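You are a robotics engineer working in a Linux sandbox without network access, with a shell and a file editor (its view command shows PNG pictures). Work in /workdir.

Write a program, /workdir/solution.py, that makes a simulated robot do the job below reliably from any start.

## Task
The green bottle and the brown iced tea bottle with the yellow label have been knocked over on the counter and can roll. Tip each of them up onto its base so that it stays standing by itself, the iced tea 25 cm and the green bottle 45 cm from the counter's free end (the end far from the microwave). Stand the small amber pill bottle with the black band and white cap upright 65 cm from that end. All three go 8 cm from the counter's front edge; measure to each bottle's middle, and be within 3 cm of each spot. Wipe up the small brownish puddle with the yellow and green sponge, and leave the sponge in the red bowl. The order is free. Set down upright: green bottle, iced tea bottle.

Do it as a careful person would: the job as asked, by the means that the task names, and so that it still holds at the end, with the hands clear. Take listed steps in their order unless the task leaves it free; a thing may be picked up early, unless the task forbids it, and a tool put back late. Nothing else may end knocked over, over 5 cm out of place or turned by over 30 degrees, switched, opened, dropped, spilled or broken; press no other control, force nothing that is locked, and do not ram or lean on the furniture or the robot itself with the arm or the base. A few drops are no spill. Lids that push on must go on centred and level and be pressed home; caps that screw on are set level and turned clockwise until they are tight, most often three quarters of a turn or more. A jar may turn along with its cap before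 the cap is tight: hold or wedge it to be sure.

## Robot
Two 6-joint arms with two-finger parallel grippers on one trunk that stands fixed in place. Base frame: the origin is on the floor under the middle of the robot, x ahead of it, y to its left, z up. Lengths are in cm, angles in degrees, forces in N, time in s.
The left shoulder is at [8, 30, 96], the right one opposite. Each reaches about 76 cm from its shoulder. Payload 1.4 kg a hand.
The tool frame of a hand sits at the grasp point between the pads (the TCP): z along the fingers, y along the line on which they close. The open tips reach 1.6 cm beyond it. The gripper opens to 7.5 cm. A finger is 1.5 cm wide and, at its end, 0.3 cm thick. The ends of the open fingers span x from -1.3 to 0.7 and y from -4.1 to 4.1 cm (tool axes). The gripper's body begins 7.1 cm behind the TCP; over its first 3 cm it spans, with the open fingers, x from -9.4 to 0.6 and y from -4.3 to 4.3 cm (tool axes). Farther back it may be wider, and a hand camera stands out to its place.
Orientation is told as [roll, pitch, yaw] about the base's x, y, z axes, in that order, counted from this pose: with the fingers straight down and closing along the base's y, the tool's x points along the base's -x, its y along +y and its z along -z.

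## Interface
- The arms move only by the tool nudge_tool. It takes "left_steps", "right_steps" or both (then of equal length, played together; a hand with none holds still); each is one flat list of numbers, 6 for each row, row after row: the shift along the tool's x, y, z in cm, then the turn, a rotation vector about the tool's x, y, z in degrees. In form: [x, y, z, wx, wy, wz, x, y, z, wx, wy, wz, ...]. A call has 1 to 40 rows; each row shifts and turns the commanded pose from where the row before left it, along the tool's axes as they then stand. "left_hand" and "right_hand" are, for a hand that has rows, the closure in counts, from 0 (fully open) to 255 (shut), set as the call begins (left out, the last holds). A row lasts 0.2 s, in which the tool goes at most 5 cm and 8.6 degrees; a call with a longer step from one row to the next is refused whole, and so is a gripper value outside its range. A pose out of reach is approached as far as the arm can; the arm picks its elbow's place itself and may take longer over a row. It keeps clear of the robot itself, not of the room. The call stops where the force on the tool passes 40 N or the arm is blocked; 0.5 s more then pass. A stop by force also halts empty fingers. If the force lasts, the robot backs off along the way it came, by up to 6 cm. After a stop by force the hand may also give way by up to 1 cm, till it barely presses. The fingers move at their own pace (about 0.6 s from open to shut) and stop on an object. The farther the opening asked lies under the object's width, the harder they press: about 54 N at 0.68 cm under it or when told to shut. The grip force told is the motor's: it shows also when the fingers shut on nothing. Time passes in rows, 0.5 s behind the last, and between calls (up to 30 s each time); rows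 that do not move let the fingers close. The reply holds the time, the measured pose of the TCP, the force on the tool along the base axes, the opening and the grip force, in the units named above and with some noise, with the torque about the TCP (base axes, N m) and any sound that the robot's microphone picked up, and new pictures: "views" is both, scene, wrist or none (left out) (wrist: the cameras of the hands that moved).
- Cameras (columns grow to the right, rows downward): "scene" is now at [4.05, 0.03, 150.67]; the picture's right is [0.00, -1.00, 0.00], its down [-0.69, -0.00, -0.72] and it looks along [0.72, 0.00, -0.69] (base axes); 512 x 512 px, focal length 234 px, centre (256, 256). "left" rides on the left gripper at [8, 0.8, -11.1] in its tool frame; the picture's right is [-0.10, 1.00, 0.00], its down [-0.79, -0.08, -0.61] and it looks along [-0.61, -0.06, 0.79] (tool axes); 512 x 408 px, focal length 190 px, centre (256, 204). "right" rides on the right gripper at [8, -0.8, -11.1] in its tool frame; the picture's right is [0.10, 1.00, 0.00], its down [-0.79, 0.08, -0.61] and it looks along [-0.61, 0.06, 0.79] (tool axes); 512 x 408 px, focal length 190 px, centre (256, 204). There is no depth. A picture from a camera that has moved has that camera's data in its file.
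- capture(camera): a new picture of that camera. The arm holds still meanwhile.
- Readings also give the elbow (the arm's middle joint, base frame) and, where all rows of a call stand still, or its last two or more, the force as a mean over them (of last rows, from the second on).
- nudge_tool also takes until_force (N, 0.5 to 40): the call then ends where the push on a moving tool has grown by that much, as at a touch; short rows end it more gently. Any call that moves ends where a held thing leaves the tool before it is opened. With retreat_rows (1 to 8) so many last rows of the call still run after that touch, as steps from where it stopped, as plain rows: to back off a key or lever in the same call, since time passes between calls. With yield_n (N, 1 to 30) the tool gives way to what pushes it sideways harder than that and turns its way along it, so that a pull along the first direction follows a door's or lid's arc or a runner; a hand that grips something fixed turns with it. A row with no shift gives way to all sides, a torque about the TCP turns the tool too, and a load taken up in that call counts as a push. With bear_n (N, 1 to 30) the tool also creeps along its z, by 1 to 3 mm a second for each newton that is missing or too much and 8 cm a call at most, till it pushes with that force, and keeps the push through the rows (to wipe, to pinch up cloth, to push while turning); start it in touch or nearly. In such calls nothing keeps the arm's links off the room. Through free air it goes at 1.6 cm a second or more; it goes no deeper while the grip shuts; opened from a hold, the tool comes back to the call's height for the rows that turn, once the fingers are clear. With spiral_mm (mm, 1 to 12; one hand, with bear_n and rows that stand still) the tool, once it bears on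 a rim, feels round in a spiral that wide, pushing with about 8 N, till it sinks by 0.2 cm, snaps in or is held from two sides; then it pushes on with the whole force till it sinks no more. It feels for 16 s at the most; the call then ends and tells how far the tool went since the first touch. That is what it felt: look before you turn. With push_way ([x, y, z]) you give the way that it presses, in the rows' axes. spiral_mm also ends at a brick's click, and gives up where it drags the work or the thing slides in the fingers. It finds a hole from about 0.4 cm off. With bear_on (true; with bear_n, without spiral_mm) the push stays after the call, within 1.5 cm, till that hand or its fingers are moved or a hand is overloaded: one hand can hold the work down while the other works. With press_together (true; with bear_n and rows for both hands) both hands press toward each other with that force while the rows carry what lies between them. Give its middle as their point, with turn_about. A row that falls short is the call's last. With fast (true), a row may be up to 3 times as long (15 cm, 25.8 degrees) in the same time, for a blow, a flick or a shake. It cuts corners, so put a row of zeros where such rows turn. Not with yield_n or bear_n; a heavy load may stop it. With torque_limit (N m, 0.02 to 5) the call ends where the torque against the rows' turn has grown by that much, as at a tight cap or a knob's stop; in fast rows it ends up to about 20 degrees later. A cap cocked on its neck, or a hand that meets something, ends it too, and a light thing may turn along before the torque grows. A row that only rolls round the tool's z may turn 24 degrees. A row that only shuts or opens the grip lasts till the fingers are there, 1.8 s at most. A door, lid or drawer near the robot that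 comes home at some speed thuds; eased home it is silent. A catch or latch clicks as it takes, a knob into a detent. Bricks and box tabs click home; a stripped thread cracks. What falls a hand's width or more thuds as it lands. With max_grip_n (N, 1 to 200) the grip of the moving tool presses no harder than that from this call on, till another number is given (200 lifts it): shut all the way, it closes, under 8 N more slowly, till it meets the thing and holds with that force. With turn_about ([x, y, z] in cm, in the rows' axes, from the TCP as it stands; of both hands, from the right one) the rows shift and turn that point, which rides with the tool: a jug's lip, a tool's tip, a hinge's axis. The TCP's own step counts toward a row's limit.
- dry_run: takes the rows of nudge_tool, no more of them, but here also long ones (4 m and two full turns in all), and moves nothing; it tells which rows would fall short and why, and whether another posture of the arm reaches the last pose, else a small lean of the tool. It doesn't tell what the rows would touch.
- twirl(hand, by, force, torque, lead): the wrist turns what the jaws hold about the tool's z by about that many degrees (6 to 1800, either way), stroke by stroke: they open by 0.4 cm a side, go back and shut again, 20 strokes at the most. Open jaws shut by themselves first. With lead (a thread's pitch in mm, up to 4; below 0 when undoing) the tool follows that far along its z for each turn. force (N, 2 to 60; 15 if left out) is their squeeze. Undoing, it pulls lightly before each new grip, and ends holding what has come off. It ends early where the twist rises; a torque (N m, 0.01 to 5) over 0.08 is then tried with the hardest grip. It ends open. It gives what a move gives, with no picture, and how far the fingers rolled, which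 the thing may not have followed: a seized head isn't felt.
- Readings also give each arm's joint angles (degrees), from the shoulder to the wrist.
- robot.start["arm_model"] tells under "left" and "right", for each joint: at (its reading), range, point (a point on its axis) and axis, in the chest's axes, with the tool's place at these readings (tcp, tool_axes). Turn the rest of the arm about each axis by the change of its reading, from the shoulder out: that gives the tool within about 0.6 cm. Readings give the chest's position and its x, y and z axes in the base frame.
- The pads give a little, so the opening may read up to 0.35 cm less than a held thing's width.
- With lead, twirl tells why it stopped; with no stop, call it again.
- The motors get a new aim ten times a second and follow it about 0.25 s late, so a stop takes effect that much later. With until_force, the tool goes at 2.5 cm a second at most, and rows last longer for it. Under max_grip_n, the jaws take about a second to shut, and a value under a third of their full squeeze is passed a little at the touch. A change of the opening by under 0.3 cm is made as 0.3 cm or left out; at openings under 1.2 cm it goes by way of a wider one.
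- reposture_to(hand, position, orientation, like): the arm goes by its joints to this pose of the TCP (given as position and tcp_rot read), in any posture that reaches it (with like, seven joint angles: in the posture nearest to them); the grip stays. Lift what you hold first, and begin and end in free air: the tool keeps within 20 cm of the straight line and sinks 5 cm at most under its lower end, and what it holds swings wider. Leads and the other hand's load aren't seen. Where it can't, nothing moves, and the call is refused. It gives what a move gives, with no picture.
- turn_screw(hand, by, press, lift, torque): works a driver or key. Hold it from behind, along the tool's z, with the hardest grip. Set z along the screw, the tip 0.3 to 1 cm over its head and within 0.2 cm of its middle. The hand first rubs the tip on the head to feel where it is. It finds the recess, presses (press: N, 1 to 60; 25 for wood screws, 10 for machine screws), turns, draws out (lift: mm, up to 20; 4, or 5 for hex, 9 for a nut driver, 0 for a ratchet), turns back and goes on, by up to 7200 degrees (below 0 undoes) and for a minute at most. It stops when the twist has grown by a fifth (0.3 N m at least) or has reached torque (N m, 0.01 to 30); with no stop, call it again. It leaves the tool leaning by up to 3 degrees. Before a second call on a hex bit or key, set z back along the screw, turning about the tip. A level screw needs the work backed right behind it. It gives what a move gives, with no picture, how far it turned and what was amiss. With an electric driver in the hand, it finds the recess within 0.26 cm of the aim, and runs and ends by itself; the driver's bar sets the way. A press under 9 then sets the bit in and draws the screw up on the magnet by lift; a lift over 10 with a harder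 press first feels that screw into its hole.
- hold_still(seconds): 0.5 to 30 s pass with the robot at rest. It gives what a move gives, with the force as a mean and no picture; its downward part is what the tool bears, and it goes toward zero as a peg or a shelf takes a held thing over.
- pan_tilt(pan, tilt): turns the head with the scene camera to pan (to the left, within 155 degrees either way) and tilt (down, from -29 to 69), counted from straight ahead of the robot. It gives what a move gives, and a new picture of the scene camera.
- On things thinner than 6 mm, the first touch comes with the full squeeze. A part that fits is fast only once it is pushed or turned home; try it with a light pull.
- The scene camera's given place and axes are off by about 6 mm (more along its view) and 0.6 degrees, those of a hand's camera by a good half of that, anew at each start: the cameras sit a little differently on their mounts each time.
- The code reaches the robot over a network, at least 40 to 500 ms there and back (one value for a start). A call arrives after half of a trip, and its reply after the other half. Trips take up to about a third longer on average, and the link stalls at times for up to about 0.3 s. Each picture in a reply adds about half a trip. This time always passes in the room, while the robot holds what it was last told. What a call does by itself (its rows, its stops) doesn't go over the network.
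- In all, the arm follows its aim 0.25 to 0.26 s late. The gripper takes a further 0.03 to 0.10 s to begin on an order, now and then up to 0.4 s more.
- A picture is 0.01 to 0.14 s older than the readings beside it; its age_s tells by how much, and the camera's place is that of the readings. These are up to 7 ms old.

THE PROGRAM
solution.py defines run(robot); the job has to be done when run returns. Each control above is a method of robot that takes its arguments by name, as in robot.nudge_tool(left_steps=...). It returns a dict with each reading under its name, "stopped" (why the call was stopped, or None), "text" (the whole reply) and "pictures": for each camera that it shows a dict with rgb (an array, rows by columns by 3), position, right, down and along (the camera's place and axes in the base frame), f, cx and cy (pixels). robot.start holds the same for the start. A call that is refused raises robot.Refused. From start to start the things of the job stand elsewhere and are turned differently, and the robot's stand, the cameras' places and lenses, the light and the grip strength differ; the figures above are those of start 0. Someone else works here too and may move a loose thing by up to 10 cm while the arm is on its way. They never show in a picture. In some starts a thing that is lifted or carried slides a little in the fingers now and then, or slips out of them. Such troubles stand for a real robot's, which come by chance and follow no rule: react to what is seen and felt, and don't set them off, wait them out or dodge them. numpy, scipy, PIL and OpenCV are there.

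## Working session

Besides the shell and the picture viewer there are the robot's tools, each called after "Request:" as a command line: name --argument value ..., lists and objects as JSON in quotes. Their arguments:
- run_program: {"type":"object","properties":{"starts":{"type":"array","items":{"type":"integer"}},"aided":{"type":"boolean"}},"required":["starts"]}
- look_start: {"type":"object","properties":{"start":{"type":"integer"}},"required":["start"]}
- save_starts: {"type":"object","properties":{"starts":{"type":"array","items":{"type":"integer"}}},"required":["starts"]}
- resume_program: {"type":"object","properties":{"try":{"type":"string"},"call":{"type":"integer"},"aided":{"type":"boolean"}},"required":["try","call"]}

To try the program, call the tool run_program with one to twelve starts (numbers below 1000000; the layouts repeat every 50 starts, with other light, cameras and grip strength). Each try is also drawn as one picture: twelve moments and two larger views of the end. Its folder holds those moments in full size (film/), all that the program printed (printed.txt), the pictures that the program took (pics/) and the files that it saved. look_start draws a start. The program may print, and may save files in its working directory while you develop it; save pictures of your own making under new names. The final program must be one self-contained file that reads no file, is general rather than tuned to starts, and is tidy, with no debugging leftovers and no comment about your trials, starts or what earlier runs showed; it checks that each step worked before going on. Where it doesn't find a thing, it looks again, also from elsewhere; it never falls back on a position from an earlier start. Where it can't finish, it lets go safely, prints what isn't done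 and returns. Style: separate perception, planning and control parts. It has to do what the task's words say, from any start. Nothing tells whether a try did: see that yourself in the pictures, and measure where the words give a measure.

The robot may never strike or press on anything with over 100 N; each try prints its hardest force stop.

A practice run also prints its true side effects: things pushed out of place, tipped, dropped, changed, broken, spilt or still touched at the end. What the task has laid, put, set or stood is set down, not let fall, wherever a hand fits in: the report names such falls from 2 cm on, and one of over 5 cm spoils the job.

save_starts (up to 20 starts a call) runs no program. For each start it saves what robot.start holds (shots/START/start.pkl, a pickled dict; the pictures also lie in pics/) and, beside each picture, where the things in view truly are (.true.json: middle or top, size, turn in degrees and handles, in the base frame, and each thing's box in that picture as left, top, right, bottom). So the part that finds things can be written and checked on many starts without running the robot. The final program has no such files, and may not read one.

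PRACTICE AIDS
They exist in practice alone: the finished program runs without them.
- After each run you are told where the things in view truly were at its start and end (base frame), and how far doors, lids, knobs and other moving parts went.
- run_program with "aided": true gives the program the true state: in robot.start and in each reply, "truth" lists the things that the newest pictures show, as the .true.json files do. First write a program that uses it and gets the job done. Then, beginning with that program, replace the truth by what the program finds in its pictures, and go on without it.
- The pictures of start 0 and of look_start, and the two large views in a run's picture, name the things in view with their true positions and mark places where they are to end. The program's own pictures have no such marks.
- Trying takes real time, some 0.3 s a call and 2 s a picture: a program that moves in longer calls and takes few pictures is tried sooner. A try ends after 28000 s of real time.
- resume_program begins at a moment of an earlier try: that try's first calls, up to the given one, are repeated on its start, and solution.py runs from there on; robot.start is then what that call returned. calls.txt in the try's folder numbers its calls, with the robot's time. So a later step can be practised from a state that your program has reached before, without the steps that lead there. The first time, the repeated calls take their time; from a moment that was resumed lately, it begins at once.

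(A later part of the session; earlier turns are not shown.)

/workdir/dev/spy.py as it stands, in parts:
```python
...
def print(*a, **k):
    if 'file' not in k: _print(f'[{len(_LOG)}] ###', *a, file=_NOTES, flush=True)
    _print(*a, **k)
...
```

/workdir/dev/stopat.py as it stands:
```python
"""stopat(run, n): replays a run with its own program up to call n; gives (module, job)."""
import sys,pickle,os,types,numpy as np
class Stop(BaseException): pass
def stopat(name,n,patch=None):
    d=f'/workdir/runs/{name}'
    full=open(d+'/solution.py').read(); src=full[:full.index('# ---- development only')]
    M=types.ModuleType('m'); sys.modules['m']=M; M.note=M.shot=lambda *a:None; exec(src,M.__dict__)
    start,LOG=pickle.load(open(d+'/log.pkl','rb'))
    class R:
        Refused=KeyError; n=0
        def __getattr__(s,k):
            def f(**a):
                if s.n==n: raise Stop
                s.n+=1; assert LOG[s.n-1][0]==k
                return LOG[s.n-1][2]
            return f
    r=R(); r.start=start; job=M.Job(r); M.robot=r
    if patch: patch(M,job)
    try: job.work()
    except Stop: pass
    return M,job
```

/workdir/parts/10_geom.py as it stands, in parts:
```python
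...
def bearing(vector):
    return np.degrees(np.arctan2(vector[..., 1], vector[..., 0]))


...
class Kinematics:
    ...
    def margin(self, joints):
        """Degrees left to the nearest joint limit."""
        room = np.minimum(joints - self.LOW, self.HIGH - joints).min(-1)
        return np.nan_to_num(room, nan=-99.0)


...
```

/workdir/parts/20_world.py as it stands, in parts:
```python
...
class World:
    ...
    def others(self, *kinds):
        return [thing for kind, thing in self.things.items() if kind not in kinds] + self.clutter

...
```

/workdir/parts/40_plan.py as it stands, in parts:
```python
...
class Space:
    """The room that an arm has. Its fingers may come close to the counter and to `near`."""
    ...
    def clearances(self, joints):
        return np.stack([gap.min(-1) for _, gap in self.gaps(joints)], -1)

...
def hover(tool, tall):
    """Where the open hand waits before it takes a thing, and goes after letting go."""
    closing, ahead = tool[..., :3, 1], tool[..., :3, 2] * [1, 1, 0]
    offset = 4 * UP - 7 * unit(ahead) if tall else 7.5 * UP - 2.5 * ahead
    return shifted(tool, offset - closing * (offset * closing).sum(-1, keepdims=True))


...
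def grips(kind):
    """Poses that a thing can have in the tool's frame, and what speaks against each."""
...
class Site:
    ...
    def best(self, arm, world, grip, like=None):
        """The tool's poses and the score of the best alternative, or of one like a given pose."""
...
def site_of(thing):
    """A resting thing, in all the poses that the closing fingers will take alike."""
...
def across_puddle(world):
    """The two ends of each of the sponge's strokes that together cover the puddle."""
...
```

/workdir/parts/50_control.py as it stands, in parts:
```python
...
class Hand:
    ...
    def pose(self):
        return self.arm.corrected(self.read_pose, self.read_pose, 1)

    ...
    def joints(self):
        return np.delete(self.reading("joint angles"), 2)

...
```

Request:
run_program --starts '[297,292,299,287,255,284,289,291,283,280,275,247]' --aided true

```text
start 297: the program ran to its end; ended at 567 s after 234 calls; force stops 0; side effects: none; picture: runs/018_start297/film.png
truly, at the start (base frame, cm): pill bottle middle [57.5, 5.0, 98.6], turned 0.0 degrees; counter top top [68.5, -3.0, 92.5], turned 0.0 degrees; green bottle middle [54.7, -23.4, 95.2], turned -88.0 degrees; iced tea bottle middle [44.2, -42.1, 95.8], turned -87.0 degrees; sponge middle [38.6, 32.0, 94.1]; red bowl middle [73.7, 6.8, 95.5], turned -138.0 degrees; lid middle [34.5, -42.6, 95.8], turned -87.0 degrees; green bottle cap middle [47.6, -23.4, 95.2], turned -88.0 degrees; second counter drawer middle [55.3, 23.0, 77.3], slid to 0.0 (shut 0.0, open 40.0); pill bottle cap middle [57.5, 5.0, 104.4], turned 0.0 degrees; top counter drawer middle [55.3, -37.0, 77.3], slid to 0.0 (shut 0.0, open 40.0)
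truly, at the end (base frame, cm): pill bottle middle [40.3, -4.7, 98.6], turned 6.0 degrees; counter top top [68.5, -3.0, 92.5], turned 0.0 degrees; green bottle middle [41.3, -24.7, 99.9], turned 126.0 degrees; iced tea bottle middle [41.3, -45.6, 102.6], turned -159.0 degrees; sponge middle [73.4, 6.6, 96.4]; red bowl middle [73.7, 6.8, 95.5], turned -138.0 degrees; lid middle [41.3, -45.6, 112.4], turned -159.0 degrees
truly, parts that move: second counter drawer slides from 0 (shut) to 400 (open) mm: 0 at the start, 0 to 0 on the way, 0 at the end; top counter drawer slides from 0 (shut) to 400 (open) mm: 0 at the start, 0 to 0 on the way, 0 at the end; soup can ring pull turns from 0 (shut) to 90 (open) degrees: -0 at the start, -0 to -0 on the way, -0 at the end; middle counter drawer slides from 0 (shut) to 400 (open) mm: 0 at the start, 0 to 0 on the way, 0 at the end
The job is done.

start 292: the program ran to its end; ended at 404 s after 155 calls; force stops 0; side effects: none; picture: runs/018_start292/film.png
truly, at the start (base frame, cm): pill bottle middle [57.5, 20.0, 98.6], turned 0.0 degrees; counter top top [68.5, 12.0, 92.5], turned 0.0 degrees; green bottle middle [54.7, -8.4, 95.2], turned -88.0 degrees; iced tea bottle middle [44.2, -27.1, 95.8], turned -87.0 degrees; sponge middle [39.6, 44.5, 94.1]; red bowl middle [81.4, 23.0, 95.5], turned -141.0 degrees; lid middle [34.5, -27.6, 95.8], turned -87.0 degrees; pill bottle cap middle [57.5, 20.0, 104.4], turned 0.0 degrees; second counter drawer middle [55.3, 38.0, 77.3], slid to 0.0 (shut 0.0, open 40.0); green bottle cap middle [47.6, -8.4, 95.2], turned -88.0 degrees
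truly, at the end (base frame, cm): pill bottle middle [41.2, 10.0, 98.6], turned 6.0 degrees; counter top top [68.5, 12.0, 92.5], turned 0.0 degrees; green bottle middle [41.4, -9.5, 99.9], turned 142.0 degrees; iced tea bottle middle [41.5, -30.1, 102.6], turned -153.0 degrees; sponge middle [81.4, 23.0, 96.3]; red bowl middle [81.4, 23.0, 95.5], turned -141.0 degrees; lid middle [41.5, -30.1, 112.4], turned -153.0 degrees
truly, parts that move: second counter drawer slides from 0 (shut) to 400 (open) mm: 0 at the start, 0 to 0 on the way, 0 at the end; top counter drawer slides from 0 (shut) to 400 (open) mm: 0 at the start, 0 to 0 on the way, 0 at the end
The job is done.

start 299: the program ran to its end; ended at 588 s after 214 calls; force stops 0; side effects: none; picture: runs/018_start299/film.png
truly, at the start (base frame, cm): pill bottle middle [57.5, 5.0, 98.6], turned 0.0 degrees; counter top top [68.5, -3.0, 92.5], turned 0.0 degrees; green bottle middle [54.7, -23.4, 95.2], turned -88.0 degrees; iced tea bottle middle [44.2, -42.1, 95.8], turned -87.0 degrees; sponge middle [41.3, 10.8, 94.1]; red bowl middle [78.4, -6.6, 95.5], turned -19.0 degrees; lid middle [34.5, -42.6, 95.8], turned -87.0 degrees; green bottle cap middle [47.6, -23.4, 95.2], turned -88.0 degrees; pill bottle cap middle [57.5, 5.0, 104.4], turned 0.0 degrees; second counter drawer middle [55.3, 23.0, 77.3], slid to 0.0 (shut 0.0, open 40.0); top counter drawer middle [55.3, -37.0, 77.3], slid to 0.0 (shut 0.0, open 40.0)
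truly, at the end (base frame, cm): pill bottle middle [41.0, -3.4, 98.6], turned -14.0 degrees; counter top top [68.5, -3.0, 92.5], turned 0.0 degrees; green bottle middle [41.8, -24.1, 99.9], turned 125.0 degrees; iced tea bottle middle [41.8, -45.0, 102.6], turned -171.0 degrees; sponge middle [77.2, -7.2, 96.8]; red bowl middle [78.4, -6.6, 95.5], turned -19.0 degrees; lid middle [41.8, -45.0, 112.4], turned -171.0 degrees; soup can lid middle [50.0, 70.4, 102.7], turned -10.0 degrees
truly, parts that move: second counter drawer slides from 0 (shut) to 400 (open) mm: 0 at the start, 0 to 0 on the way, 0 at the end; top counter drawer slides from 0 (shut) to 400 (open) mm: 0 at the start, 0 to 0 on the way, 0 at the end; soup can ring pull turns from 0 (shut) to 90 (open) degrees: -0 at the start, -0 to -0 on the way, -0 at the end; middle counter drawer slides from 0 (shut) to 400 (open) mm: 0 at the start, 0 to 0 on the way, 0 at the end
Starting over with the sponge: the sponge cannot get to its place in this grip
Starting over with the sponge: the sponge cannot get to its place in this grip
The job is done.

start 287: the program ran to its end; ended at 455 s after 158 calls; force stops 0; side effects: none; picture: runs/018_start287/film.png
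truly, at the start (base frame, cm): pill bottle middle [57.5, 5.0, 98.6], turned 0.0 degrees; counter top top [68.5, -3.0, 92.5], turned 0.0 degrees; green bottle middle [54.7, -23.4, 95.2], turned -88.0 degrees; iced tea bottle middle [44.2, -42.1, 95.8], turned -87.0 degrees; sponge middle [37.8, 7.9, 94.1]; red bowl middle [78.0, -3.6, 95.5], turned 127.0 degrees; lid middle [34.5, -42.6, 95.8], turned -87.0 degrees; green bottle cap middle [47.6, -23.4, 95.2], turned -88.0 degrees; second counter drawer middle [55.3, 23.0, 77.3], slid to 0.0 (shut 0.0, open 40.0); pill bottle cap middle [57.5, 5.0, 104.4], turned 0.0 degrees; top counter drawer middle [55.3, -37.0, 77.3], slid to 0.0 (shut 0.0, open 40.0)
truly, at the end (base frame, cm): pill bottle middle [41.7, -5.1, 98.6], turned 69.0 degrees; counter top top [68.5, -3.0, 92.5], turned 0.0 degrees; green bottle middle [41.9, -24.5, 99.9], turned 126.0 degrees; iced tea bottle middle [41.3, -45.6, 102.6], turned -178.0 degrees; sponge middle [77.6, -4.0, 96.6]; red bowl middle [78.0, -3.6, 95.5], turned 127.0 degrees; lid middle [41.3, -45.6, 112.4], turned -178.0 degrees
truly, parts that move: second counter drawer slides from 0 (shut) to 400 (open) mm: 0 at the start, 0 to 0 on the way, 0 at the end; top counter drawer slides from 0 (shut) to 400 (open) mm: 0 at the start, 0 to 0 on the way, 0 at the end; soup can ring pull turns from 0 (shut) to 90 (open) degrees: -0 at the start, -0 to -0 on the way, -0 at the end; middle counter drawer slides from 0 (shut) to 400 (open) mm: 0 at the start, 0 to 0 on the way, 0 at the end
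The job is done.

start 255: the program ran to its end; ended at 509 s after 170 calls; force stops 0; side effects: none; picture: runs/018_start255/film.png
truly, at the start (base frame, cm): pill bottle middle [57.5, 25.0, 98.6], turned 0.0 degrees; counter top top [68.5, 17.0, 92.5], turned 0.0 degrees; green bottle middle [54.7, -3.4, 95.2], turned -88.0 degrees; iced tea bottle middle [44.2, -22.1, 95.8], turned -87.0 degrees; sponge middle [41.1, 37.6, 94.1]; red bowl middle [79.9, 18.6, 95.5], turned -54.0 degrees; lid middle [34.5, -22.6, 95.8], turned -87.0 degrees; pill bottle cap middle [57.5, 25.0, 104.4], turned 0.0 degrees; second counter drawer middle [55.3, 43.0, 77.3], slid to 0.0 (shut 0.0, open 40.0); green bottle cap middle [47.6, -3.4, 95.2], turned -88.0 degrees
truly, at the end (base frame, cm): pill bottle middle [40.8, 14.8, 98.6], turned 6.0 degrees; counter top top [68.5, 17.0, 92.5], turned 0.0 degrees; green bottle middle [41.3, -5.0, 99.9], turned 149.0 degrees; iced tea bottle middle [41.3, -25.7, 102.6], turned -152.0 degrees; sponge middle [79.1, 18.7, 96.7]; red bowl middle [79.8, 18.6, 95.5], turned -54.0 degrees
truly, parts that move: second counter drawer slides from 0 (shut) to 400 (open) mm: 0 at the start, 0 to 0 on the way, 0 at the end; top counter drawer slides from 0 (shut) to 400 (open) mm: 0 at the start, 0 to 0 on the way, 0 at the end; middle counter drawer slides from 0 (shut) to 400 (open) mm: 0 at the start, 0 to 0 on the way, 0 at the end
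Starting over with the sponge: the fingers have missed the sponge
The job is done.

start 284: the program ran to its end; ended at 231 s after 76 calls; force stops 0; side effects: sponge was laid on the spill, not wiped over it; picture: runs/018_start284/film.png
truly, at the start (base frame, cm): pill bottle middle [57.5, 15.0, 98.6], turned 0.0 degrees; counter top top [68.5, 7.0, 92.5], turned 0.0 degrees; green bottle middle [54.7, -13.4, 95.2], turned -88.0 degrees; iced tea bottle middle [44.2, -32.1, 95.8], turned -87.0 degrees; sponge middle [44.8, 20.5, 94.1]; red bowl middle [75.8, 9.1, 95.5], turned -111.0 degrees; lid middle [34.5, -32.6, 95.8], turned -87.0 degrees; pill bottle cap middle [57.5, 15.0, 104.4], turned 0.0 degrees; second counter drawer middle [55.3, 33.0, 77.3], slid to 0.0 (shut 0.0, open 40.0); green bottle cap middle [47.6, -13.4, 95.2], turned -88.0 degrees; top counter drawer middle [55.3, -27.0, 77.3], slid to 0.0 (shut 0.0, open 40.0)
truly, at the end (base frame, cm): pill bottle middle [41.4, 4.7, 98.6], turned -23.0 degrees; counter top top [68.5, 7.0, 92.5], turned 0.0 degrees; green bottle middle [41.5, -14.7, 99.9], turned 149.0 degrees; iced tea bottle middle [41.7, -35.5, 102.6], turned -167.0 degrees; sponge middle [44.8, 20.5, 94.1]; red bowl middle [75.8, 9.1, 95.5], turned -111.0 degrees; lid middle [41.7, -35.5, 112.4], turned -167.0 degrees
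truly, parts that move: second counter drawer slides from 0 (shut) to 400 (open) mm: 0 at the start, 0 to 0 on the way, 0 at the end; top counter drawer slides from 0 (shut) to 400 (open) mm: 0 at the start, 0 to 0 on the way, 0 at the end
Not done: the puddle is not wiped up, and the sponge is not put away

start 289: the program ran to its end; ended at 493 s after 188 calls; force stops 0; side effects: none; picture: runs/018_start289/film.png
truly, at the start (base frame, cm): pill bottle middle [57.5, 25.0, 98.6], turned 0.0 degrees; counter top top [68.5, 17.0, 92.5], turned 0.0 degrees; green bottle middle [54.7, -3.4, 95.2], turned -88.0 degrees; iced tea bottle middle [44.2, -22.1, 95.8], turned -87.0 degrees; sponge middle [37.3, 39.1, 94.1]; red bowl middle [80.1, 18.8, 95.5], turned -114.0 degrees; pill bottle cap middle [57.5, 25.0, 104.4], turned 0.0 degrees; lid middle [34.5, -22.6, 95.8], turned -87.0 degrees; second counter drawer middle [55.3, 43.0, 77.3], slid to 0.0 (shut 0.0, open 40.0); green bottle cap middle [47.6, -3.4, 95.2], turned -88.0 degrees
truly, at the end (base frame, cm): pill bottle middle [41.4, 14.9, 98.6], turned -1.0 degrees; counter top top [68.5, 17.0, 92.5], turned 0.0 degrees; green bottle middle [41.5, -4.9, 99.9], turned 150.0 degrees; iced tea bottle middle [41.6, -25.6, 102.6], turned -152.0 degrees; sponge middle [80.6, 18.6, 96.6]; red bowl middle [80.1, 18.8, 95.5], turned -114.0 degrees
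truly, parts that move: second counter drawer slides from 0 (shut) to 400 (open) mm: 0 at the start, 0 to 0 on the way, 0 at the end; top counter drawer slides from 0 (shut) to 400 (open) mm: 0 at the start, 0 to 0 on the way, 0 at the end; middle counter drawer slides from 0 (shut) to 400 (open) mm: 0 at the start, 0 to 0 on the way, 0 at the end
Starting over with the sponge: the red bowl is no longer where it was
The job is done.

start 291: the program ran to its end; ended at 550 s after 184 calls; force stops 0; side effects: none; picture: runs/018_start291/film.png
truly, at the start (base frame, cm): pill bottle middle [57.5, 5.0, 98.6], turned 0.0 degrees; counter top top [68.5, -3.0, 92.5], turned 0.0 degrees; green bottle middle [54.7, -23.4, 95.2], turned -88.0 degrees; iced tea bottle middle [44.2, -42.1, 95.8], turned -87.0 degrees; sponge middle [39.8, 26.4, 94.1]; red bowl middle [76.9, -7.0, 95.5], turned -165.0 degrees; lid middle [34.5, -42.6, 95.8], turned -87.0 degrees; green bottle cap middle [47.6, -23.4, 95.2], turned -88.0 degrees; second counter drawer middle [55.3, 23.0, 77.3], slid to 0.0 (shut 0.0, open 40.0); pill bottle cap middle [57.5, 5.0, 104.4], turned 0.0 degrees; top counter drawer middle [55.3, -37.0, 77.3], slid to 0.0 (shut 0.0, open 40.0)
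truly, at the end (base frame, cm): pill bottle middle [40.6, -4.6, 98.6], turned 9.0 degrees; counter top top [68.5, -3.0, 92.5], turned 0.0 degrees; green bottle middle [41.5, -24.9, 99.9], turned 125.0 degrees; iced tea bottle middle [40.8, -45.4, 102.6], turned 178.0 degrees; sponge middle [76.1, -6.8, 96.6]; red bowl middle [76.9, -7.0, 95.5], turned -165.0 degrees; lid middle [40.8, -45.4, 112.4], turned 178.0 degrees
truly, parts that move: second counter drawer slides from 0 (shut) to 400 (open) mm: 0 at the start, 0 to 0 on the way, 0 at the end; top counter drawer slides from 0 (shut) to 400 (open) mm: 0 at the start, 0 to 0 on the way, 0 at the end; soup can ring pull turns from 0 (shut) to 90 (open) degrees: -0 at the start, -0 to -0 on the way, -0 at the end; middle counter drawer slides from 0 (shut) to 400 (open) mm: 0 at the start, 0 to 0 on the way, 0 at the end
The job is done.

start 283: the program ran to its end; ended at 429 s after 150 calls; force stops 0; side effects: none; picture: runs/018_start283/film.png
truly, at the start (base frame, cm): pill bottle middle [57.5, 25.0, 98.6], turned 0.0 degrees; counter top top [68.5, 17.0, 92.5], turned 0.0 degrees; green bottle middle [54.7, -3.4, 95.2], turned -88.0 degrees; iced tea bottle middle [44.2, -22.1, 95.8], turned -87.0 degrees; sponge middle [41.4, 35.7, 94.1]; red bowl middle [77.1, 19.1, 95.5], turned -155.0 degrees; lid middle [34.5, -22.6, 95.8], turned -87.0 degrees; pill bottle cap middle [57.5, 25.0, 104.4], turned 0.0 degrees; second counter drawer middle [55.3, 43.0, 77.3], slid to 0.0 (shut 0.0, open 40.0); green bottle cap middle [47.6, -3.4, 95.2], turned -88.0 degrees
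truly, at the end (base frame, cm): pill bottle middle [41.0, 16.6, 98.6], turned 6.0 degrees; counter top top [68.5, 17.0, 92.5], turned 0.0 degrees; green bottle middle [41.8, -3.3, 99.9], turned 148.0 degrees; iced tea bottle middle [42.4, -24.9, 102.6], turned -142.0 degrees; sponge middle [76.5, 19.0, 96.6]; red bowl middle [77.1, 19.1, 95.5], turned -155.0 degrees; lid middle [42.4, -24.9, 112.4], turned -142.0 degrees
truly, parts that move: second counter drawer slides from 0 (shut) to 400 (open) mm: 0 at the start, 0 to 0 on the way, 0 at the end; top counter drawer slides from 0 (shut) to 400 (open) mm: 0 at the start, 0 to 0 on the way, 0 at the end
The job is done.

start 280: the program ran to its end; ended at 390 s after 149 calls; force stops 0; side effects: none; picture: runs/018_start280/film.png
truly, at the start (base frame, cm): pill bottle middle [52.5, 30.0, 98.6], turned 0.0 degrees; counter top top [63.5, 22.0, 92.5], turned 0.0 degrees; green bottle middle [49.7, 1.6, 95.2], turned -88.0 degrees; iced tea bottle middle [39.2, -17.1, 95.8], turned -87.0 degrees; sponge middle [41.6, 29.1, 94.1]; red bowl middle [76.7, 28.4, 95.5], turned -153.0 degrees; pill bottle cap middle [52.5, 30.0, 104.4], turned 0.0 degrees; lid middle [29.5, -17.6, 95.8], turned -87.0 degrees; green bottle cap middle [42.6, 1.6, 95.2], turned -88.0 degrees; second counter drawer middle [50.3, 48.0, 77.3], slid to 0.0 (shut 0.0, open 40.0)
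truly, at the end (base frame, cm): pill bottle middle [36.5, 20.9, 98.6], turned -48.0 degrees; counter top top [63.5, 22.0, 92.5], turned 0.0 degrees; green bottle middle [36.6, 0.3, 99.9], turned 71.0 degrees; iced tea bottle middle [36.7, -18.6, 102.6], turned 154.0 degrees; sponge middle [76.8, 28.4, 96.4]; red bowl middle [76.7, 28.4, 95.5], turned -153.0 degrees
truly, parts that move: second counter drawer slides from 0 (shut) to 400 (open) mm: 0 at the start, 0 to 0 on the way, 0 at the end; top counter drawer slides from 0 (shut) to 400 (open) mm: 0 at the start, 0 to 0 on the way, 0 at the end
The job is done.

start 275: the program ran to its end; ended at 424 s after 177 calls; force stops 0; side effects: none; picture: runs/018_start275/film.png
truly, at the start (base frame, cm): pill bottle middle [57.5, 25.0, 98.6], turned 0.0 degrees; counter top top [68.5, 17.0, 92.5], turned 0.0 degrees; green bottle middle [54.7, -3.4, 95.2], turned -88.0 degrees; iced tea bottle middle [44.2, -22.1, 95.8], turned -87.0 degrees; sponge middle [45.8, 45.8, 94.1]; red bowl middle [76.3, 24.2, 95.5], turned 108.0 degrees; lid middle [34.5, -22.6, 95.8], turned -87.0 degrees; pill bottle cap middle [57.5, 25.0, 104.4], turned 0.0 degrees; second counter drawer middle [55.3, 43.0, 77.3], slid to 0.0 (shut 0.0, open 40.0); green bottle cap middle [47.6, -3.4, 95.2], turned -88.0 degrees
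truly, at the end (base frame, cm): pill bottle middle [41.5, 14.8, 98.6], turned 5.0 degrees; counter top top [68.5, 17.0, 92.5], turned 0.0 degrees; green bottle middle [41.5, -4.7, 99.9], turned 150.0 degrees; iced tea bottle middle [41.6, -26.0, 102.6], turned -148.0 degrees; sponge middle [76.7, 24.2, 96.6]; red bowl middle [76.3, 24.2, 95.5], turned 107.0 degrees
truly, parts that move: second counter drawer slides from 0 (shut) to 400 (open) mm: 0 at the start, 0 to 0 on the way, 0 at the end; top counter drawer slides from 0 (shut) to 400 (open) mm: 0 at the start, 0 to 0 on the way, 0 at the end; middle counter drawer slides from 0 (shut) to 400 (open) mm: 0 at the start, 0 to 0 on the way, 0 at the end
The job is done.

start 247: the program ran to its end; ended at 556 s after 218 calls; force stops 0; side effects: none; picture: runs/018_start247/film.png
truly, at the start (base frame, cm): pill bottle middle [57.5, 5.0, 98.6], turned 0.0 degrees; counter top top [68.5, -3.0, 92.5], turned 0.0 degrees; green bottle middle [54.7, -23.4, 95.2], turned -88.0 degrees; iced tea bottle middle [44.2, -42.1, 95.8], turned -87.0 degrees; sponge middle [38.6, 32.0, 94.1]; red bowl middle [73.7, 6.8, 95.5], turned -138.0 degrees; lid middle [34.5, -42.6, 95.8], turned -87.0 degrees; green bottle cap middle [47.6, -23.4, 95.2], turned -88.0 degrees; second counter drawer middle [55.3, 23.0, 77.3], slid to 0.0 (shut 0.0, open 40.0); pill bottle cap middle [57.5, 5.0, 104.4], turned 0.0 degrees; top counter drawer middle [55.3, -37.0, 77.3], slid to 0.0 (shut 0.0, open 40.0)
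truly, at the end (base frame, cm): pill bottle middle [40.6, -6.2, 98.6], turned 5.0 degrees; counter top top [68.5, -3.0, 92.5], turned 0.0 degrees; green bottle middle [41.5, -26.4, 99.9], turned 121.0 degrees; iced tea bottle middle [41.0, -47.0, 102.6], turned 164.0 degrees; sponge middle [73.7, 6.7, 96.3]; red bowl middle [73.7, 6.8, 95.5], turned -138.0 degrees; lid middle [41.0, -47.0, 112.4], turned 164.0 degrees
truly, parts that move: second counter drawer slides from 0 (shut) to 400 (open) mm: 0 at the start, 0 to 0 on the way, 0 at the end; top counter drawer slides from 0 (shut) to 400 (open) mm: 0 at the start, 0 to 0 on the way, 0 at the end; soup can ring pull turns from 0 (shut) to 90 (open) degrees: -0 at the start, -0 to -0 on the way, -0 at the end; middle counter drawer slides from 0 (shut) to 400 (open) mm: 0 at the start, 0 to 0 on the way, 0 at the end
Starting over with the iced tea bottle: the iced tea bottle has slid in the fingers
The job is done.
```

```bash
cd /workdir; tail -32 runs/018_start284/notes.txt; cat dev/t_plan.py; cat dev/n.sh
```

```text
[55] found sponge 0.86 [12.13 80.97  1.55] [0. 0. 1.]
[55] found red bowl 0.86 [43.52 69.47  2.95] [0. 0. 1.]
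[55] found iced tea bottle 0.79 [ 8.97 24.36 10.3 ] [0. 0. 1.]
[55] found pill bottle 0.79 [25.22 75.46  6.2 ] [0. 0. 1.]
[55] sponge share 0.00
[55] sponge share 0.00
[55] puddle [59.44 25.51 90.86  0.  ]
[55] grasp pill bottle left 1.90 [ 59.4   14.78 101.3 ] [ 0.79  0.35 -0.5 ]
[57] look left [ 32.6  21.1  77.7  36.6 135.8  36.1] [1.21 1.01]
[57] again pill bottle [0.77 0.08]
[57]   moved pill bottle [-0.05 -0.03  0.24] 0.00
[57] aim 1.90 [ 59.35  14.74 101.54] [ 0.8   0.33 -0.5 ]
[62] gripped 5.03 [ 0.17 -0.12  0.18]
[64] look left [ 26.2  28.7  69.8  32.6 130.7  29. ] [0.25 0.55]
[64] in hand 1201 [0. 0. 0. 0. 0.] 0.78 0.78
[64] carry 1.00 [ 42.25   4.31 101.48] [ 0.87  0.   -0.5 ]
[66] look left [ 47.4   3.1 102.6  25.5 130.   28.3] [0.51 1.02]
[66] in hand 1201 [0. 0. 0. 0. 0.] 0.78 0.78
[66] carry 1.00 [ 42.25   4.31 101.48] [ 0.87  0.   -0.5 ]
[70] down [ 0.49 -0.45  0.02] 5.03
[71] look left [ 47.7   2.9 110.7  13.3 129.9  27.8] None
[71] in hand 1201 [0.   0.   0.   1.05 0.  ] 0.70 0.71
[76] counter [ 33.29 -60.64  92.5 ] -4.50
[76] found green bottle 0.96 [ 8.44 45.35  7.65] [0. 0. 1.]
[76] found sponge 0.86 [12.14 80.98  1.55] [0. 0. 1.]
[76] found red bowl 0.85 [43.53 69.49  2.95] [0. 0. 1.]
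[76] found iced tea bottle 0.79 [ 8.98 24.38 10.3 ] [0. 0. 1.]
[76] found pill bottle 0.77 [ 8.77 64.94  6.2 ] [0. 0. 1.]
[76] sponge share 0.00
[76] sponge share 0.00
[76] puddle [59.67 25.45 90.89  0.  ]
[76] ### Not done: the puddle is not wiped up, and the sponge is not put away
from common import *
arms=list(ARMS.values())
def gd(g):
    a=g.grip; return '%s %.2f th%3.0f'%(g.arm.side[0],g.score,np.degrees(np.arccos(-g.tool[2,2])))
for s in list(range(50))[int(sys.argv[1])::int(sys.argv[2])]:
    w=true_world(s); out='%2d %s'%(s,w.counter.pose[:2,3].round().astype(int))
    for k in (GREEN,TEA,PILLS):
        t0=time.time(); t=w.things[k]; goal=upright_on_spot(w,k); g=best_grasp(arms,w,t,goal)
        out+=' | '+('NONE' if g is None else gd(g)); w.things[k]=standing(k,w.counter.spot(k))
    out+=''
    t=w.things[SPONGE]; goal=across_puddle(w); g=best_grasp(arms,w,t,goal)
    out+=' | wipe '+('NONE' if g is None else gd(g))+''
    if g:
        B=into_bowl(arms,w); out+=' direct %.2f'%B.best(g.arm,w,g.grip)[1]
        S=stopover(arms,w,t,B); P,sc=S.best(g.arm,w,g.grip)
        if not np.isfinite(sc): out+=' no stopover (%d)'%len(S.poses)
        else:
            t=w.things[SPONGE]=Thing(SPONGE,P[0]@g.grip); out+=' stop %.2f %s %.1fs'%(sc,w.counter.local(t.middle)[:2].round(),time.time()-t0); t0=time.time()
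            g=best_grasp(arms,w,t,B)
            if g is None: out+=' NONE'
            else:
                P,sc=B.best(g.arm,w,g.grip); e=Thing(SPONGE,P[0]@g.grip); b=w.things[BOWL]
                out+=' | bowl r%.0f %s rel %.2f h %.1f short %.1f pitch %.0f th %.0f %.1fs'%(np.hypot(*(b.middle-g.arm.base)[:2]),gd(g),sc,e.middle[2]-92.5,np.hypot(*(e.middle-b.middle)[:2]),angle_between(e.axis,UP),np.degrees(np.arccos(-P[0][2,2])),time.time()-t0)
    print(out,flush=True)
#!/bin/bash
# dev/n.sh run from to
f=/workdir/runs/$1/notes.txt; [ -f $f ] || f=/workdir/runs/$1/printed.txt
grep -v "sponge share\|found None\|\] counter\|puddle None" $f | awk -v a=${2:-0} -v b=${3:-9999} '{n=substr($1,2)+0; if($1!~/^\[/) n=l; l=n; if(n>=a&&n<=b) print}' | sed 's/  */ /g; s/\[ /[/g; s/ bottle//' | cut -c1-150
```

View /workdir/runs/018_start284/film.png

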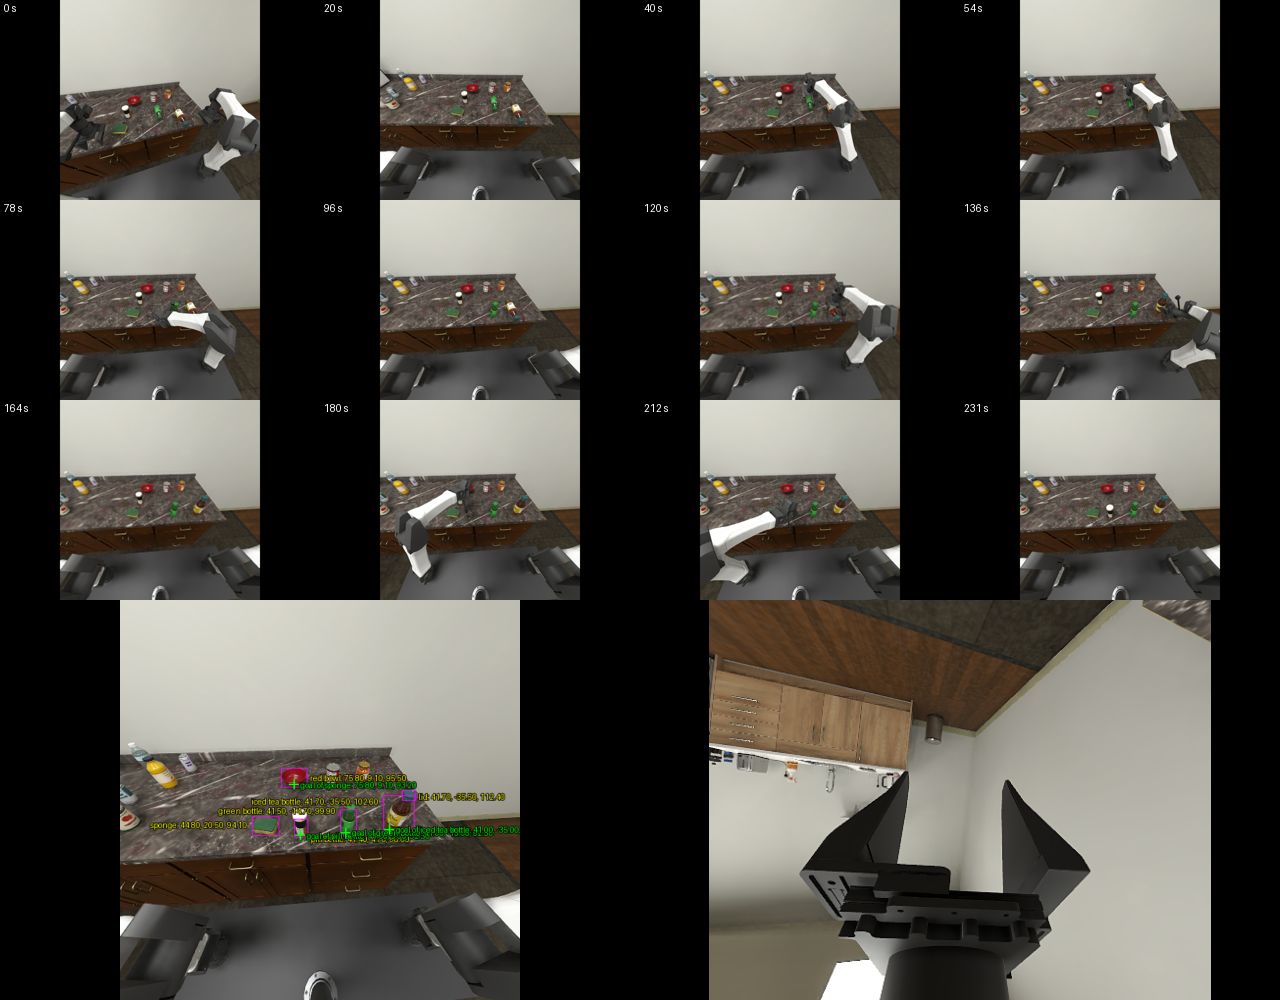

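```bash
cd /workdir/dev; export OMP_NUM_THREADS=1; cat > t284.py <<'EOF'
from stopat import stopat
import numpy as np,pickle
np.set_printoptions(precision=2,suppress=True,linewidth=200)
M,job=stopat('018_start284',999)
w=job.world; t=w.things[M.SPONGE]
print(t.middle,M.bearing(t.pose[:3,0]),[ (c.middle,c.kind.tubes) for c in w.clutter])
pickle.dump((w.counter.pose,{k.name:v.pose for k,v in w.things.items()},[(c.pose,c.kind.tubes) for c in w.clutter],w.puddle,[a.error for a in job.arms]),open('/tmp/w284.pkl','wb'))
src=M.site_of(t); tgt=M.across_puddle(w); print(len(tgt.poses))
for arm in job.arms:
    for grip,cost in M.grips(M.SPONGE):
        tools,sc=src.best(arm,w,grip)
        if np.isfinite(sc): print(arm.side,np.linalg.inv(grip)[:3,3],np.linalg.inv(grip)[:3,2],sc,tgt.best(arm,w,grip)[1])
arm=job.arms[0]
for grip,cost in M.grips(M.SPONGE):
    g=np.linalg.inv(grip)
    if abs(g[0,3]-0.0)<0.5:
        tools=src.poses[:,0]@g; q=arm.joints(tools); m=arm.margin(q); i=m.argmax()
        h=arm.joints(M.hover(tools,False))
        sp=M.Space(arm,w.counter,w.others(M.SPONGE))
        print(g[:3,2],m[i],q[i],arm.margin(h)[i],sp.clearances(q[i])[:6])
EOF
python3 t284.py
```

```text
[46.04 20.25 94.05] 76.92148122501591 [(array([ 78.69, -32.39,  99.51]), ((0, np.float64(14.025779088643299), None, np.float64(3.8811954093448247)),)), (array([ 78.36, -14.04,  99.16]), ((0, np.float64(13.31561184936707), None, np.float64(3.7971764589905193)),))]
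90
[-0.87  0.    0.5 ] -83.8952537488733 [  30.43  101.94   35.76 -171.9   144.12   61.12] -89.65705234552553 [-21.35  15.61  17.56  20.    36.61  -1.55]
[-0.91  0.    0.42] -86.97729272307126 [  31.37  104.67   24.97 -174.98  144.02   38.22] -86.89282804219357 [-19.49  15.23  16.43  19.82  34.7    0.04]
[-0.94  0.    0.34] -91.90004318560389 [  -4.09   98.47   34.97 -179.9    29.21  -51.63] -96.13258438239856 [-18.18  25.95  31.01  21.37  51.01  12.67]
[-0.97  0.    0.26] -97.51164702219967 [  -5.2    96.37   34.03 -185.51   26.4   -43.61] -100.45817559797291 [-16.04  26.29  31.06  21.44  51.06  12.73]
[-0.98  0.    0.17] -99.0 [ -4.52    nan    nan    nan  31.88 -27.38] -99.0 [nan nan nan nan nan nan]
[-1.    0.    0.09] -99.0 [ -5.31    nan    nan    nan  30.69 -19.37] -99.0 [nan nan nan nan nan nan]
[-1.  0. -0.] -41.65066918587647 [ 38.43  70.51  67.39 129.65 165.69 -12.52] -55.42554186969576 [-10.52  12.77   7.85  21.53  28.11  -4.93]
[-1.    0.   -0.09] -27.756043526294903 [ 38.79  64.99  69.3  115.76 163.57 -29.36] -45.13517596934031 [-9.91 12.54  7.54 21.42 27.89 -4.53]
[-0.98  0.   -0.17] -11.629324036148816 [-9.89 59.52 71.56 99.63 15.57 27.04] -28.48457379328586 [-8.13 25.67 31.47 21.95 51.85 12.25]
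[-0.97  0.   -0.26] 1.3958052622218986 [-10.09  53.05  77.38  86.6   18.53  40.12] -17.705339213761505 [-5.67 24.89 31.46 21.97 51.84 12.24]
[-0.94  0.   -0.34] 10.62640008124545 [-10.11  47.77  81.83  77.37  22.12  49.59] -9.140587503720141 [-4.96 24.15 31.46 21.96 51.84 12.24]
[-0.91  0.   -0.42] 17.10994371272534 [-9.95 43.35 85.14 70.89 26.09 56.62] -2.562357755218841 [-4.2  23.44 31.47 21.95 51.85 12.25]
[-0.87  0.   -0.5 ] 21.699374652556486 [-9.61 39.53 87.63 66.3  30.32 62.03] 2.429357786954043 [-3.41 22.76 31.49 21.94 51.87 12.27]
[-0.82  0.   -0.57] 24.968550112376192 [-9.08 36.15 89.51 63.03 34.74 66.38] 6.199594193217777 [-2.59 22.12 31.52 21.94 51.9  12.3 ]
[-0.77  0.   -0.64] 27.289007889600832 [-8.37 33.12 90.91 60.71 39.32 70.  ] 9.02961022107732 [-1.76 21.49 31.56 21.95 51.94 12.34]
[-0.71  0.   -0.71] 28.902940694209057 [-7.46 30.38 91.95 59.1  44.02 73.12] 11.123454295395945 [-0.9  20.89 31.61 21.96 51.99 12.38]
[-0.64  0.   -0.77] 29.971386084377833 [-6.37 27.92 92.67 58.03 48.84 75.9 ] 12.625942941558932 [-0.42 20.32 31.67 21.97 52.05 12.44]
[-0.57  0.   -0.82] 30.603614156599733 [-5.09 25.72 93.12 57.4  53.78 78.43] 13.638908009901343 [-0.42 19.78 31.2  21.98 51.28 11.67]
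[-0.5   0.   -0.87] 30.874816909436802 [-3.63 23.8  93.33 57.13 58.81 80.78] 14.233278567347995 [-0.4  19.27 30.01 22.   50.08 10.5 ]
[-0.42  0.   -0.91] 30.83683052149292 [-2.   22.15 93.31 57.16 63.94 83.02] 14.457477872115746 [-0.38 18.8  28.82 22.02 48.9   9.31]
[-0.34  0.   -0.94] 30.527977714836425 [ 28.99  20.9   92.62  57.47 110.45 -85.12] 14.2658532872982 [-0.34 14.16 18.35 21.53 37.87  1.08]
[-0.26  0.   -0.97] 30.134279409379495 [ 27.06  19.83  92.27  57.87 105.16 -87.21] 14.016636585454961 [-0.29 14.45 19.93 21.52 39.34  2.55]
[-0.17  0.   -0.98] 28.710661371239354 [ 25.    19.07  91.73  58.49  99.81 -89.29] 13.463420776896939 [-0.24 14.74 21.5  21.51 40.87  3.04]
[-0.09  0.   -1.  ] 27.661810940544207 [ 23.19  19.97  89.18  60.34  95.37 -86.12] 11.580962333958908 [-0.16 15.01 22.72 21.44 42.03  3.6 ]
[-0.  0. -1.] 27.25361871144444 [ 21.    19.42  88.91  60.75  89.99 -88.25] 11.13267250209104 [-0.08 15.31 23.51 21.46 43.68  4.22]
[ 0.09  0.   -1.  ] 26.97804972688577 [ 19.42  20.32  86.97  61.02  86.59 -79.91] 10.786311082019907 [-0.11 15.56 24.46 21.13 44.64  5.  ]
[ 0.17  0.   -0.98] 28.16970428965864 [ 17.53  19.72  87.42  59.83  82.34 -76.71] 11.952709810613243 [-0.13 15.81 25.21 20.82 45.54  5.67]
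[ 0.26  0.   -0.97] 29.15944547247686 [ 15.3   18.75  88.63  58.84  76.97 -78.69] 12.843881188091132 [-0.14 16.07 26.07 21.11 46.39  6.51]
[ 0.34  0.   -0.94] 29.92665498665619 [ 13.02  18.1   89.69  58.07  71.53 -80.69] 13.424818017258104 [-0.14 16.33 26.97 21.42 47.17  7.38]
[ 0.42  0.   -0.91] 30.457425678212118 [ 10.73  17.77  90.57  57.54  66.05 -82.74] 13.676201400746749 [-0.13 16.61 27.76 21.56 47.93  8.3 ]
[ 0.5   0.   -0.87] 30.7272071945588 [  8.45  17.79  91.27  57.27  60.55 -84.89] 13.56687583001468 [-0.11 16.9  28.56 21.68 48.72  9.25]
[ 0.57  0.   -0.82] 30.697156876031798 [  6.22  18.15  91.77  57.3   55.08 -87.18] 13.049699857981324 [-0.08 17.22 29.39 21.77 49.55 10.07]
[ 0.64  0.   -0.77] 28.320449341359023 [  4.06  18.86  92.05  57.69  49.64 -89.68] 12.055256482737931 [-0.04 17.58 30.24 21.83 50.39 10.9 ]
[ 0.71  0.   -0.71] 25.532521445740514 [  1.99  19.96  92.07  58.53  44.29 -92.47] 10.482298165522295 [ 0.01 17.97 31.1  21.86 51.25 11.74]
[ 0.77  0.   -0.64] 22.326480120373702 [  0.05  21.45  91.78  59.94  39.04 -95.67] 8.18327868883091 [ 0.07 18.43 31.18 21.87 51.56 11.96]
[ 0.82  0.   -0.57] 18.512667373807886 [ -1.75  23.37  91.1   62.14  33.93 -99.49] 4.942986376733245 [ 0.14 18.94 31.18 21.89 51.56 11.96]
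[ 0.87  0.   -0.5 ] 13.793117873495817 [  -3.39   25.82   89.91   65.45   29.   -104.21] 0.44963706065611575 [-1.02 19.54 31.19 21.91 51.58 11.98]
[ 0.91  0.   -0.42] 7.6809631380877335 [  -4.87   28.91   88.02   70.37   24.33 -110.32] -5.733397724590887 [-2.18 20.24 31.22 21.93 51.6  12.  ]
[ 0.94  0.   -0.34] -0.6378316283594643 [  -6.17   32.88   85.16   77.74   20.02 -118.64] -14.152322930688513 [-3.33 21.08 31.26 21.96 51.64 12.04]
[ 0.97  0.   -0.26] -9.603446005728458 [  -6.88   43.35   72.65   97.6    17.69 -126.13] -34.84085087944949 [-4.65 22.84 31.31 21.86 51.69 12.09]
[ 0.98  0.   -0.17] -22.526396442378484 [  -7.84   48.88   68.9   110.53   14.63 -140.44] -46.1936640786696 [-5.75 23.85 31.37 21.87 51.75 12.15]
[ 1.    0.   -0.09] -41.474991697165876 [ 37.48  54.98  65.85 128.17 164.89 159.47] -59.10830818381939 [-6.8  12.7   8.41 21.13 28.72 -4.47]
[ 1.  0. -0.] -53.79717334736975 [  38.41   58.26   69.15  140.89  164.88 -171.8 ] -63.81730062739814 [-7.82 12.5   7.86 21.31 28.2  -4.81]
[1.   0.   0.09] -97.41501259938548 [  -7.12   87.14   18.03 -185.42   31.73  160.51] -99.0 [-8.46 26.83 30.57 20.69 50.6  12.16]
[0.98 0.   0.17] -96.78380904017612 [  -7.73   82.04   35.81 -184.78   26.21  168.16] -99.0 [-9.6  26.87 30.89 20.7  50.91 12.49]
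[0.97 0.   0.26] -83.00493085973523 [  -7.04   93.78   16.83 -171.     31.24  163.37] -99.0 [-10.38  26.8   30.55  20.12  50.59  12.13]
[0.94 0.   0.34] -83.25197603413744 [  -6.98   92.45   24.66 -171.25   35.98  148.63] -99.0 [-11.11  26.81  30.54  20.78  50.57  12.13]
[0.91 0.   0.42] -81.67284793264608 [  -6.77   92.28   30.31 -169.67   38.59  142.98] -99.0 [-11.74  26.75  30.55  20.83  50.58  12.14]
[0.87 0.   0.5 ] -79.96840740753927 [  -6.42   92.65   34.58 -167.97   41.5   137.99] -71.95366018719332 [-13.06  26.66  30.57  20.88  50.6   12.16]
```

```bash
cd /workdir; dev/n.sh 018_start299 120 220 | grep -v found; echo ======; dev/n.sh 018_start255 120 175 | grep -v found
```

```text
[122] carry 0.95 [40.5 21.69 94.86] [0.64 0.24 -0.73]
[124] look left [22.2 -5.4 113.4 33. 115.6 29. ] [0.27 0.23]
[124] in hand 1188 [-0.06 0.12 1.2 -1.57 -0.3 ] 0.51 0.71
[124] carry 0.93 [40.38 21.65 94.91] [0.61 0.26 -0.75]
[128] down [0.37 0.02 -0.44] 3.67
[133] grasp sponge right -0.85 [37.16 20.35 94.7 ] [0.8 0.32 -0.5 ]
[136] look right [65.9 41. 52.7 36.4 125.2 32.5] [2.23 1.76]
[136] again sponge [0.73 0. ]
[136] moved sponge [-0.35 -0.27 0. ] 0.00
[136] aim -0.29 [36.82 20.05 94.7 ] [0.8 0.33 -0.5 ]
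[142] gripped 3.57 [0.15 0.09 -0. ]
[145] look right [64.9 39.6 67.8 22.1 123.2 30. ] None
[145] in hand 1180 [0.24 0.3 0.3 -1.05 0.3 ] 0.28 0.50
[145] carry -0.74 [72.58 -7.69 99.29] [0.87 0.3 -0.39]
[147] look right [16.6 51.9 39. 20.8 85.3 5. ] None
[147] in hand 1180 [0. 0. 0. 0. 0.] 0.46 0.46
[147] again red bowl [0.85 0.24]
[147] moved red bowl [2.42 0.3 0. ] 0.00
[147] carry -2.29 [74.03 -6.78 100.65] [0.96 0.04 -0.26]
[149] look right [21.9 55. 41.1 10.1 106.8 10.7] None
[149] in hand 1180 [-0.06 0.12 0.3 -0.52 0. ] 0.49 0.49
[149] again red bowl [0.72 0.27]
[149] moved red bowl [0.27 0.06 0. ] 0.00
[149] ### Starting over with the sponge: the sponge cannot get to its place in this grip
[149] carry 0.85 [39.91 11.29 95.06] [0.86 0.01 -0.52]
[151] look right [60.4 36.3 72.1 32.4 134.8 46.7] None
[151] in hand 1180 [0. 0. 0. 0. 0.] 0.47 0.47
[151] again red bowl [0.83 0.75]
[151] moved red bowl [-2.38 -0.59 0. ] 0.00
[151] carry 0.85 [39.91 11.29 95.06] [0.86 0.01 -0.52]
[156] down [0.17 0.28 -0.8 ] 3.30
[162] grasp sponge right -0.49 [40.63 11.97 94.7 ] [0.87 -0.04 -0.5 ]
[165] look right [63.7 37.6 56.1 50.8 138.8 53.6] [0.45 0.38]
[165] again sponge [0.64 0. ]
[165] moved sponge [-0.18 0.05 0. ] 0.00
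[165] aim -0.31 [40.45 11.9 94.7 ] [0.87 -0.01 -0.5 ]
[171] gripped 3.71 [0.13 -0. -0.15]
[174] look right [60.3 36.7 70.6 34.2 136.2 46.6] None
[174] in hand 1172 [0.42 0.42 1.2 -0.52 -0.3 ] 0.08 0.44
[174] carry -0.76 [72.53 -7.73 99.34] [0.87 0.31 -0.38]
[176] look right [15.9 49.8 44.1 17.4 84.7 6.3] None
[176] in hand 1172 [0. 0. 0. 0. 0.] 0.46 0.46
[176] again red bowl [0.78 0.15]
[176] moved red bowl [2.91 0.72 0. ] 0.00
[176] ### Starting over with the sponge: the sponge cannot get to its place in this grip
[176] carry 0.84 [39.84 11.27 95.12] [0.86 0.02 -0.51]
[178] look right [59.8 31.8 78.4 27.7 134.1 45.4] None
[178] in hand 1172 [0. 0. 0. 0. 0.] 0.46 0.46
[178] again red bowl [0.75 0.72]
[178] moved red bowl [-2.07 -0.5 0. ] 0.00
[178] carry 0.84 [39.84 11.27 95.12] [0.86 0.02 -0.51]
[182] down [0.12 0.26 -0.77] 3.54
[188] grasp sponge right -0.51 [40.33 11.49 94.7 ] [0.97 -0.01 -0.26]
[191] look right [65.9 27.3 84. 14.6 150. 39.7] None
[191] again sponge [0.61 0. ]
[191] moved sponge [0.23 0.3 0. ] 0.00
[191] aim -0.51 [40.56 11.64 94.7 ] [0.97 0.04 -0.26]
[197] gripped 3.74 [0.1 0.13 0.17]
[200] look right [62.5 31.1 91. 0.7 145. 31.8] None
[200] carry -0.63 [72.9 -7.59 99.21] [0.87 0.29 -0.39]
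[202] look right [16.4 52.5 37.3 20.9 85.5 6.4] [0.87 1.62]
[202] in hand 1147 [0.06 0. 0. 0. 0. ] 0.86 0.87
[202] again red bowl [0.86 0.79]
[202] moved red bowl [0.89 0.17 0. ] 0.00
[202] carry -1.27 [72.27 -7.92 100.71] [0.87 0.29 -0.39]
[214] ### The job is done.
======
[120] down [0.51 0.22 -0.06] 3.81
[121] wiped [0.11 0.25 -0.21] 3.81 8.27 [6.0, 2.7, 3.2]
[124] carry 0.91 [41.46 39.59 94.94] [0.68 0.04 -0.73]
[126] look left [-19.6 -3.7 115.6 27.7 77.2 -18.1] [0.76 0.41]
[126] in hand 1188 [-0.06 -0.06 0.3 -1.57 0.3 ] 0.56 0.67
[126] carry 0.91 [41.46 39.6 94.85] [0.66 0.04 -0.75]
[130] down [0.7 0.26 -0.16] 3.81
[135] grasp sponge left -0.61 [38.17 39.97 94.7 ] [0.96 0.06 -0.26]
[137] look left [-30.7 -36.3 149.3 -5.3 63.8 -9. ] None
[137] again sponge [0.6 0.67]
[137] moved sponge [-0.68 -0.16 0. ] 0.00
[137] aim -0.61 [37.5 39.66 94.7 ] [0.96 0.11 -0.26]
[141] gripped 2.94 [0.21 0.08 0.44]
[141] ### Starting over with the sponge: the fingers have missed the sponge
[145] grasp sponge left -0.67 [38.39 40.04 94.7 ] [0.77 0.04 -0.64]
[147] look left [-25.8 -19.9 121.9 31.6 71.3 -17.2] [0.38 0.58]
[147] again sponge [0.73 0.84]
[147] moved sponge [0.12 -0.01 0. ] 0.00
[147] aim -0.68 [38.51 40.05 94.7 ] [0.77 0.03 -0.64]
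[150] look left [-23.5 -14.5 128.1 20.6 71.7 -16.9] None
[150] again sponge [0.58 0.78]
[150] moved sponge [-0.01 0.01 0. ] 0.00
[150] aim -0.68 [38.5 40.05 94.7 ] [0.77 0.03 -0.64]
[156] gripped 4.03 [0.06 -0.06 -0.11]
[159] look left [-23.3 -14.2 128.8 20.2 72.5 -16.1] None
[159] in hand 1177 [0.3 0.48 -1.5 -1.57 -0.6 ] 0.14 0.49
[159] carry -0.97 [75.5 18.59 100.22] [0.94 -0.18 -0.3 ]
[161] look left [8.4 50.9 43.2 15.8 86.4 -3.7] None
[161] in hand 1177 [-0.24 0.18 -0.6 -1.05 0. ] 0.44 0.49
[161] again red bowl [0.78 0.71]
[161] moved red bowl [0.62 0.76 0. ] 0.00
[161] carry -1.08 [75.08 19.47 100.05] [0.93 -0.18 -0.32]
[170] ### The job is done.
```

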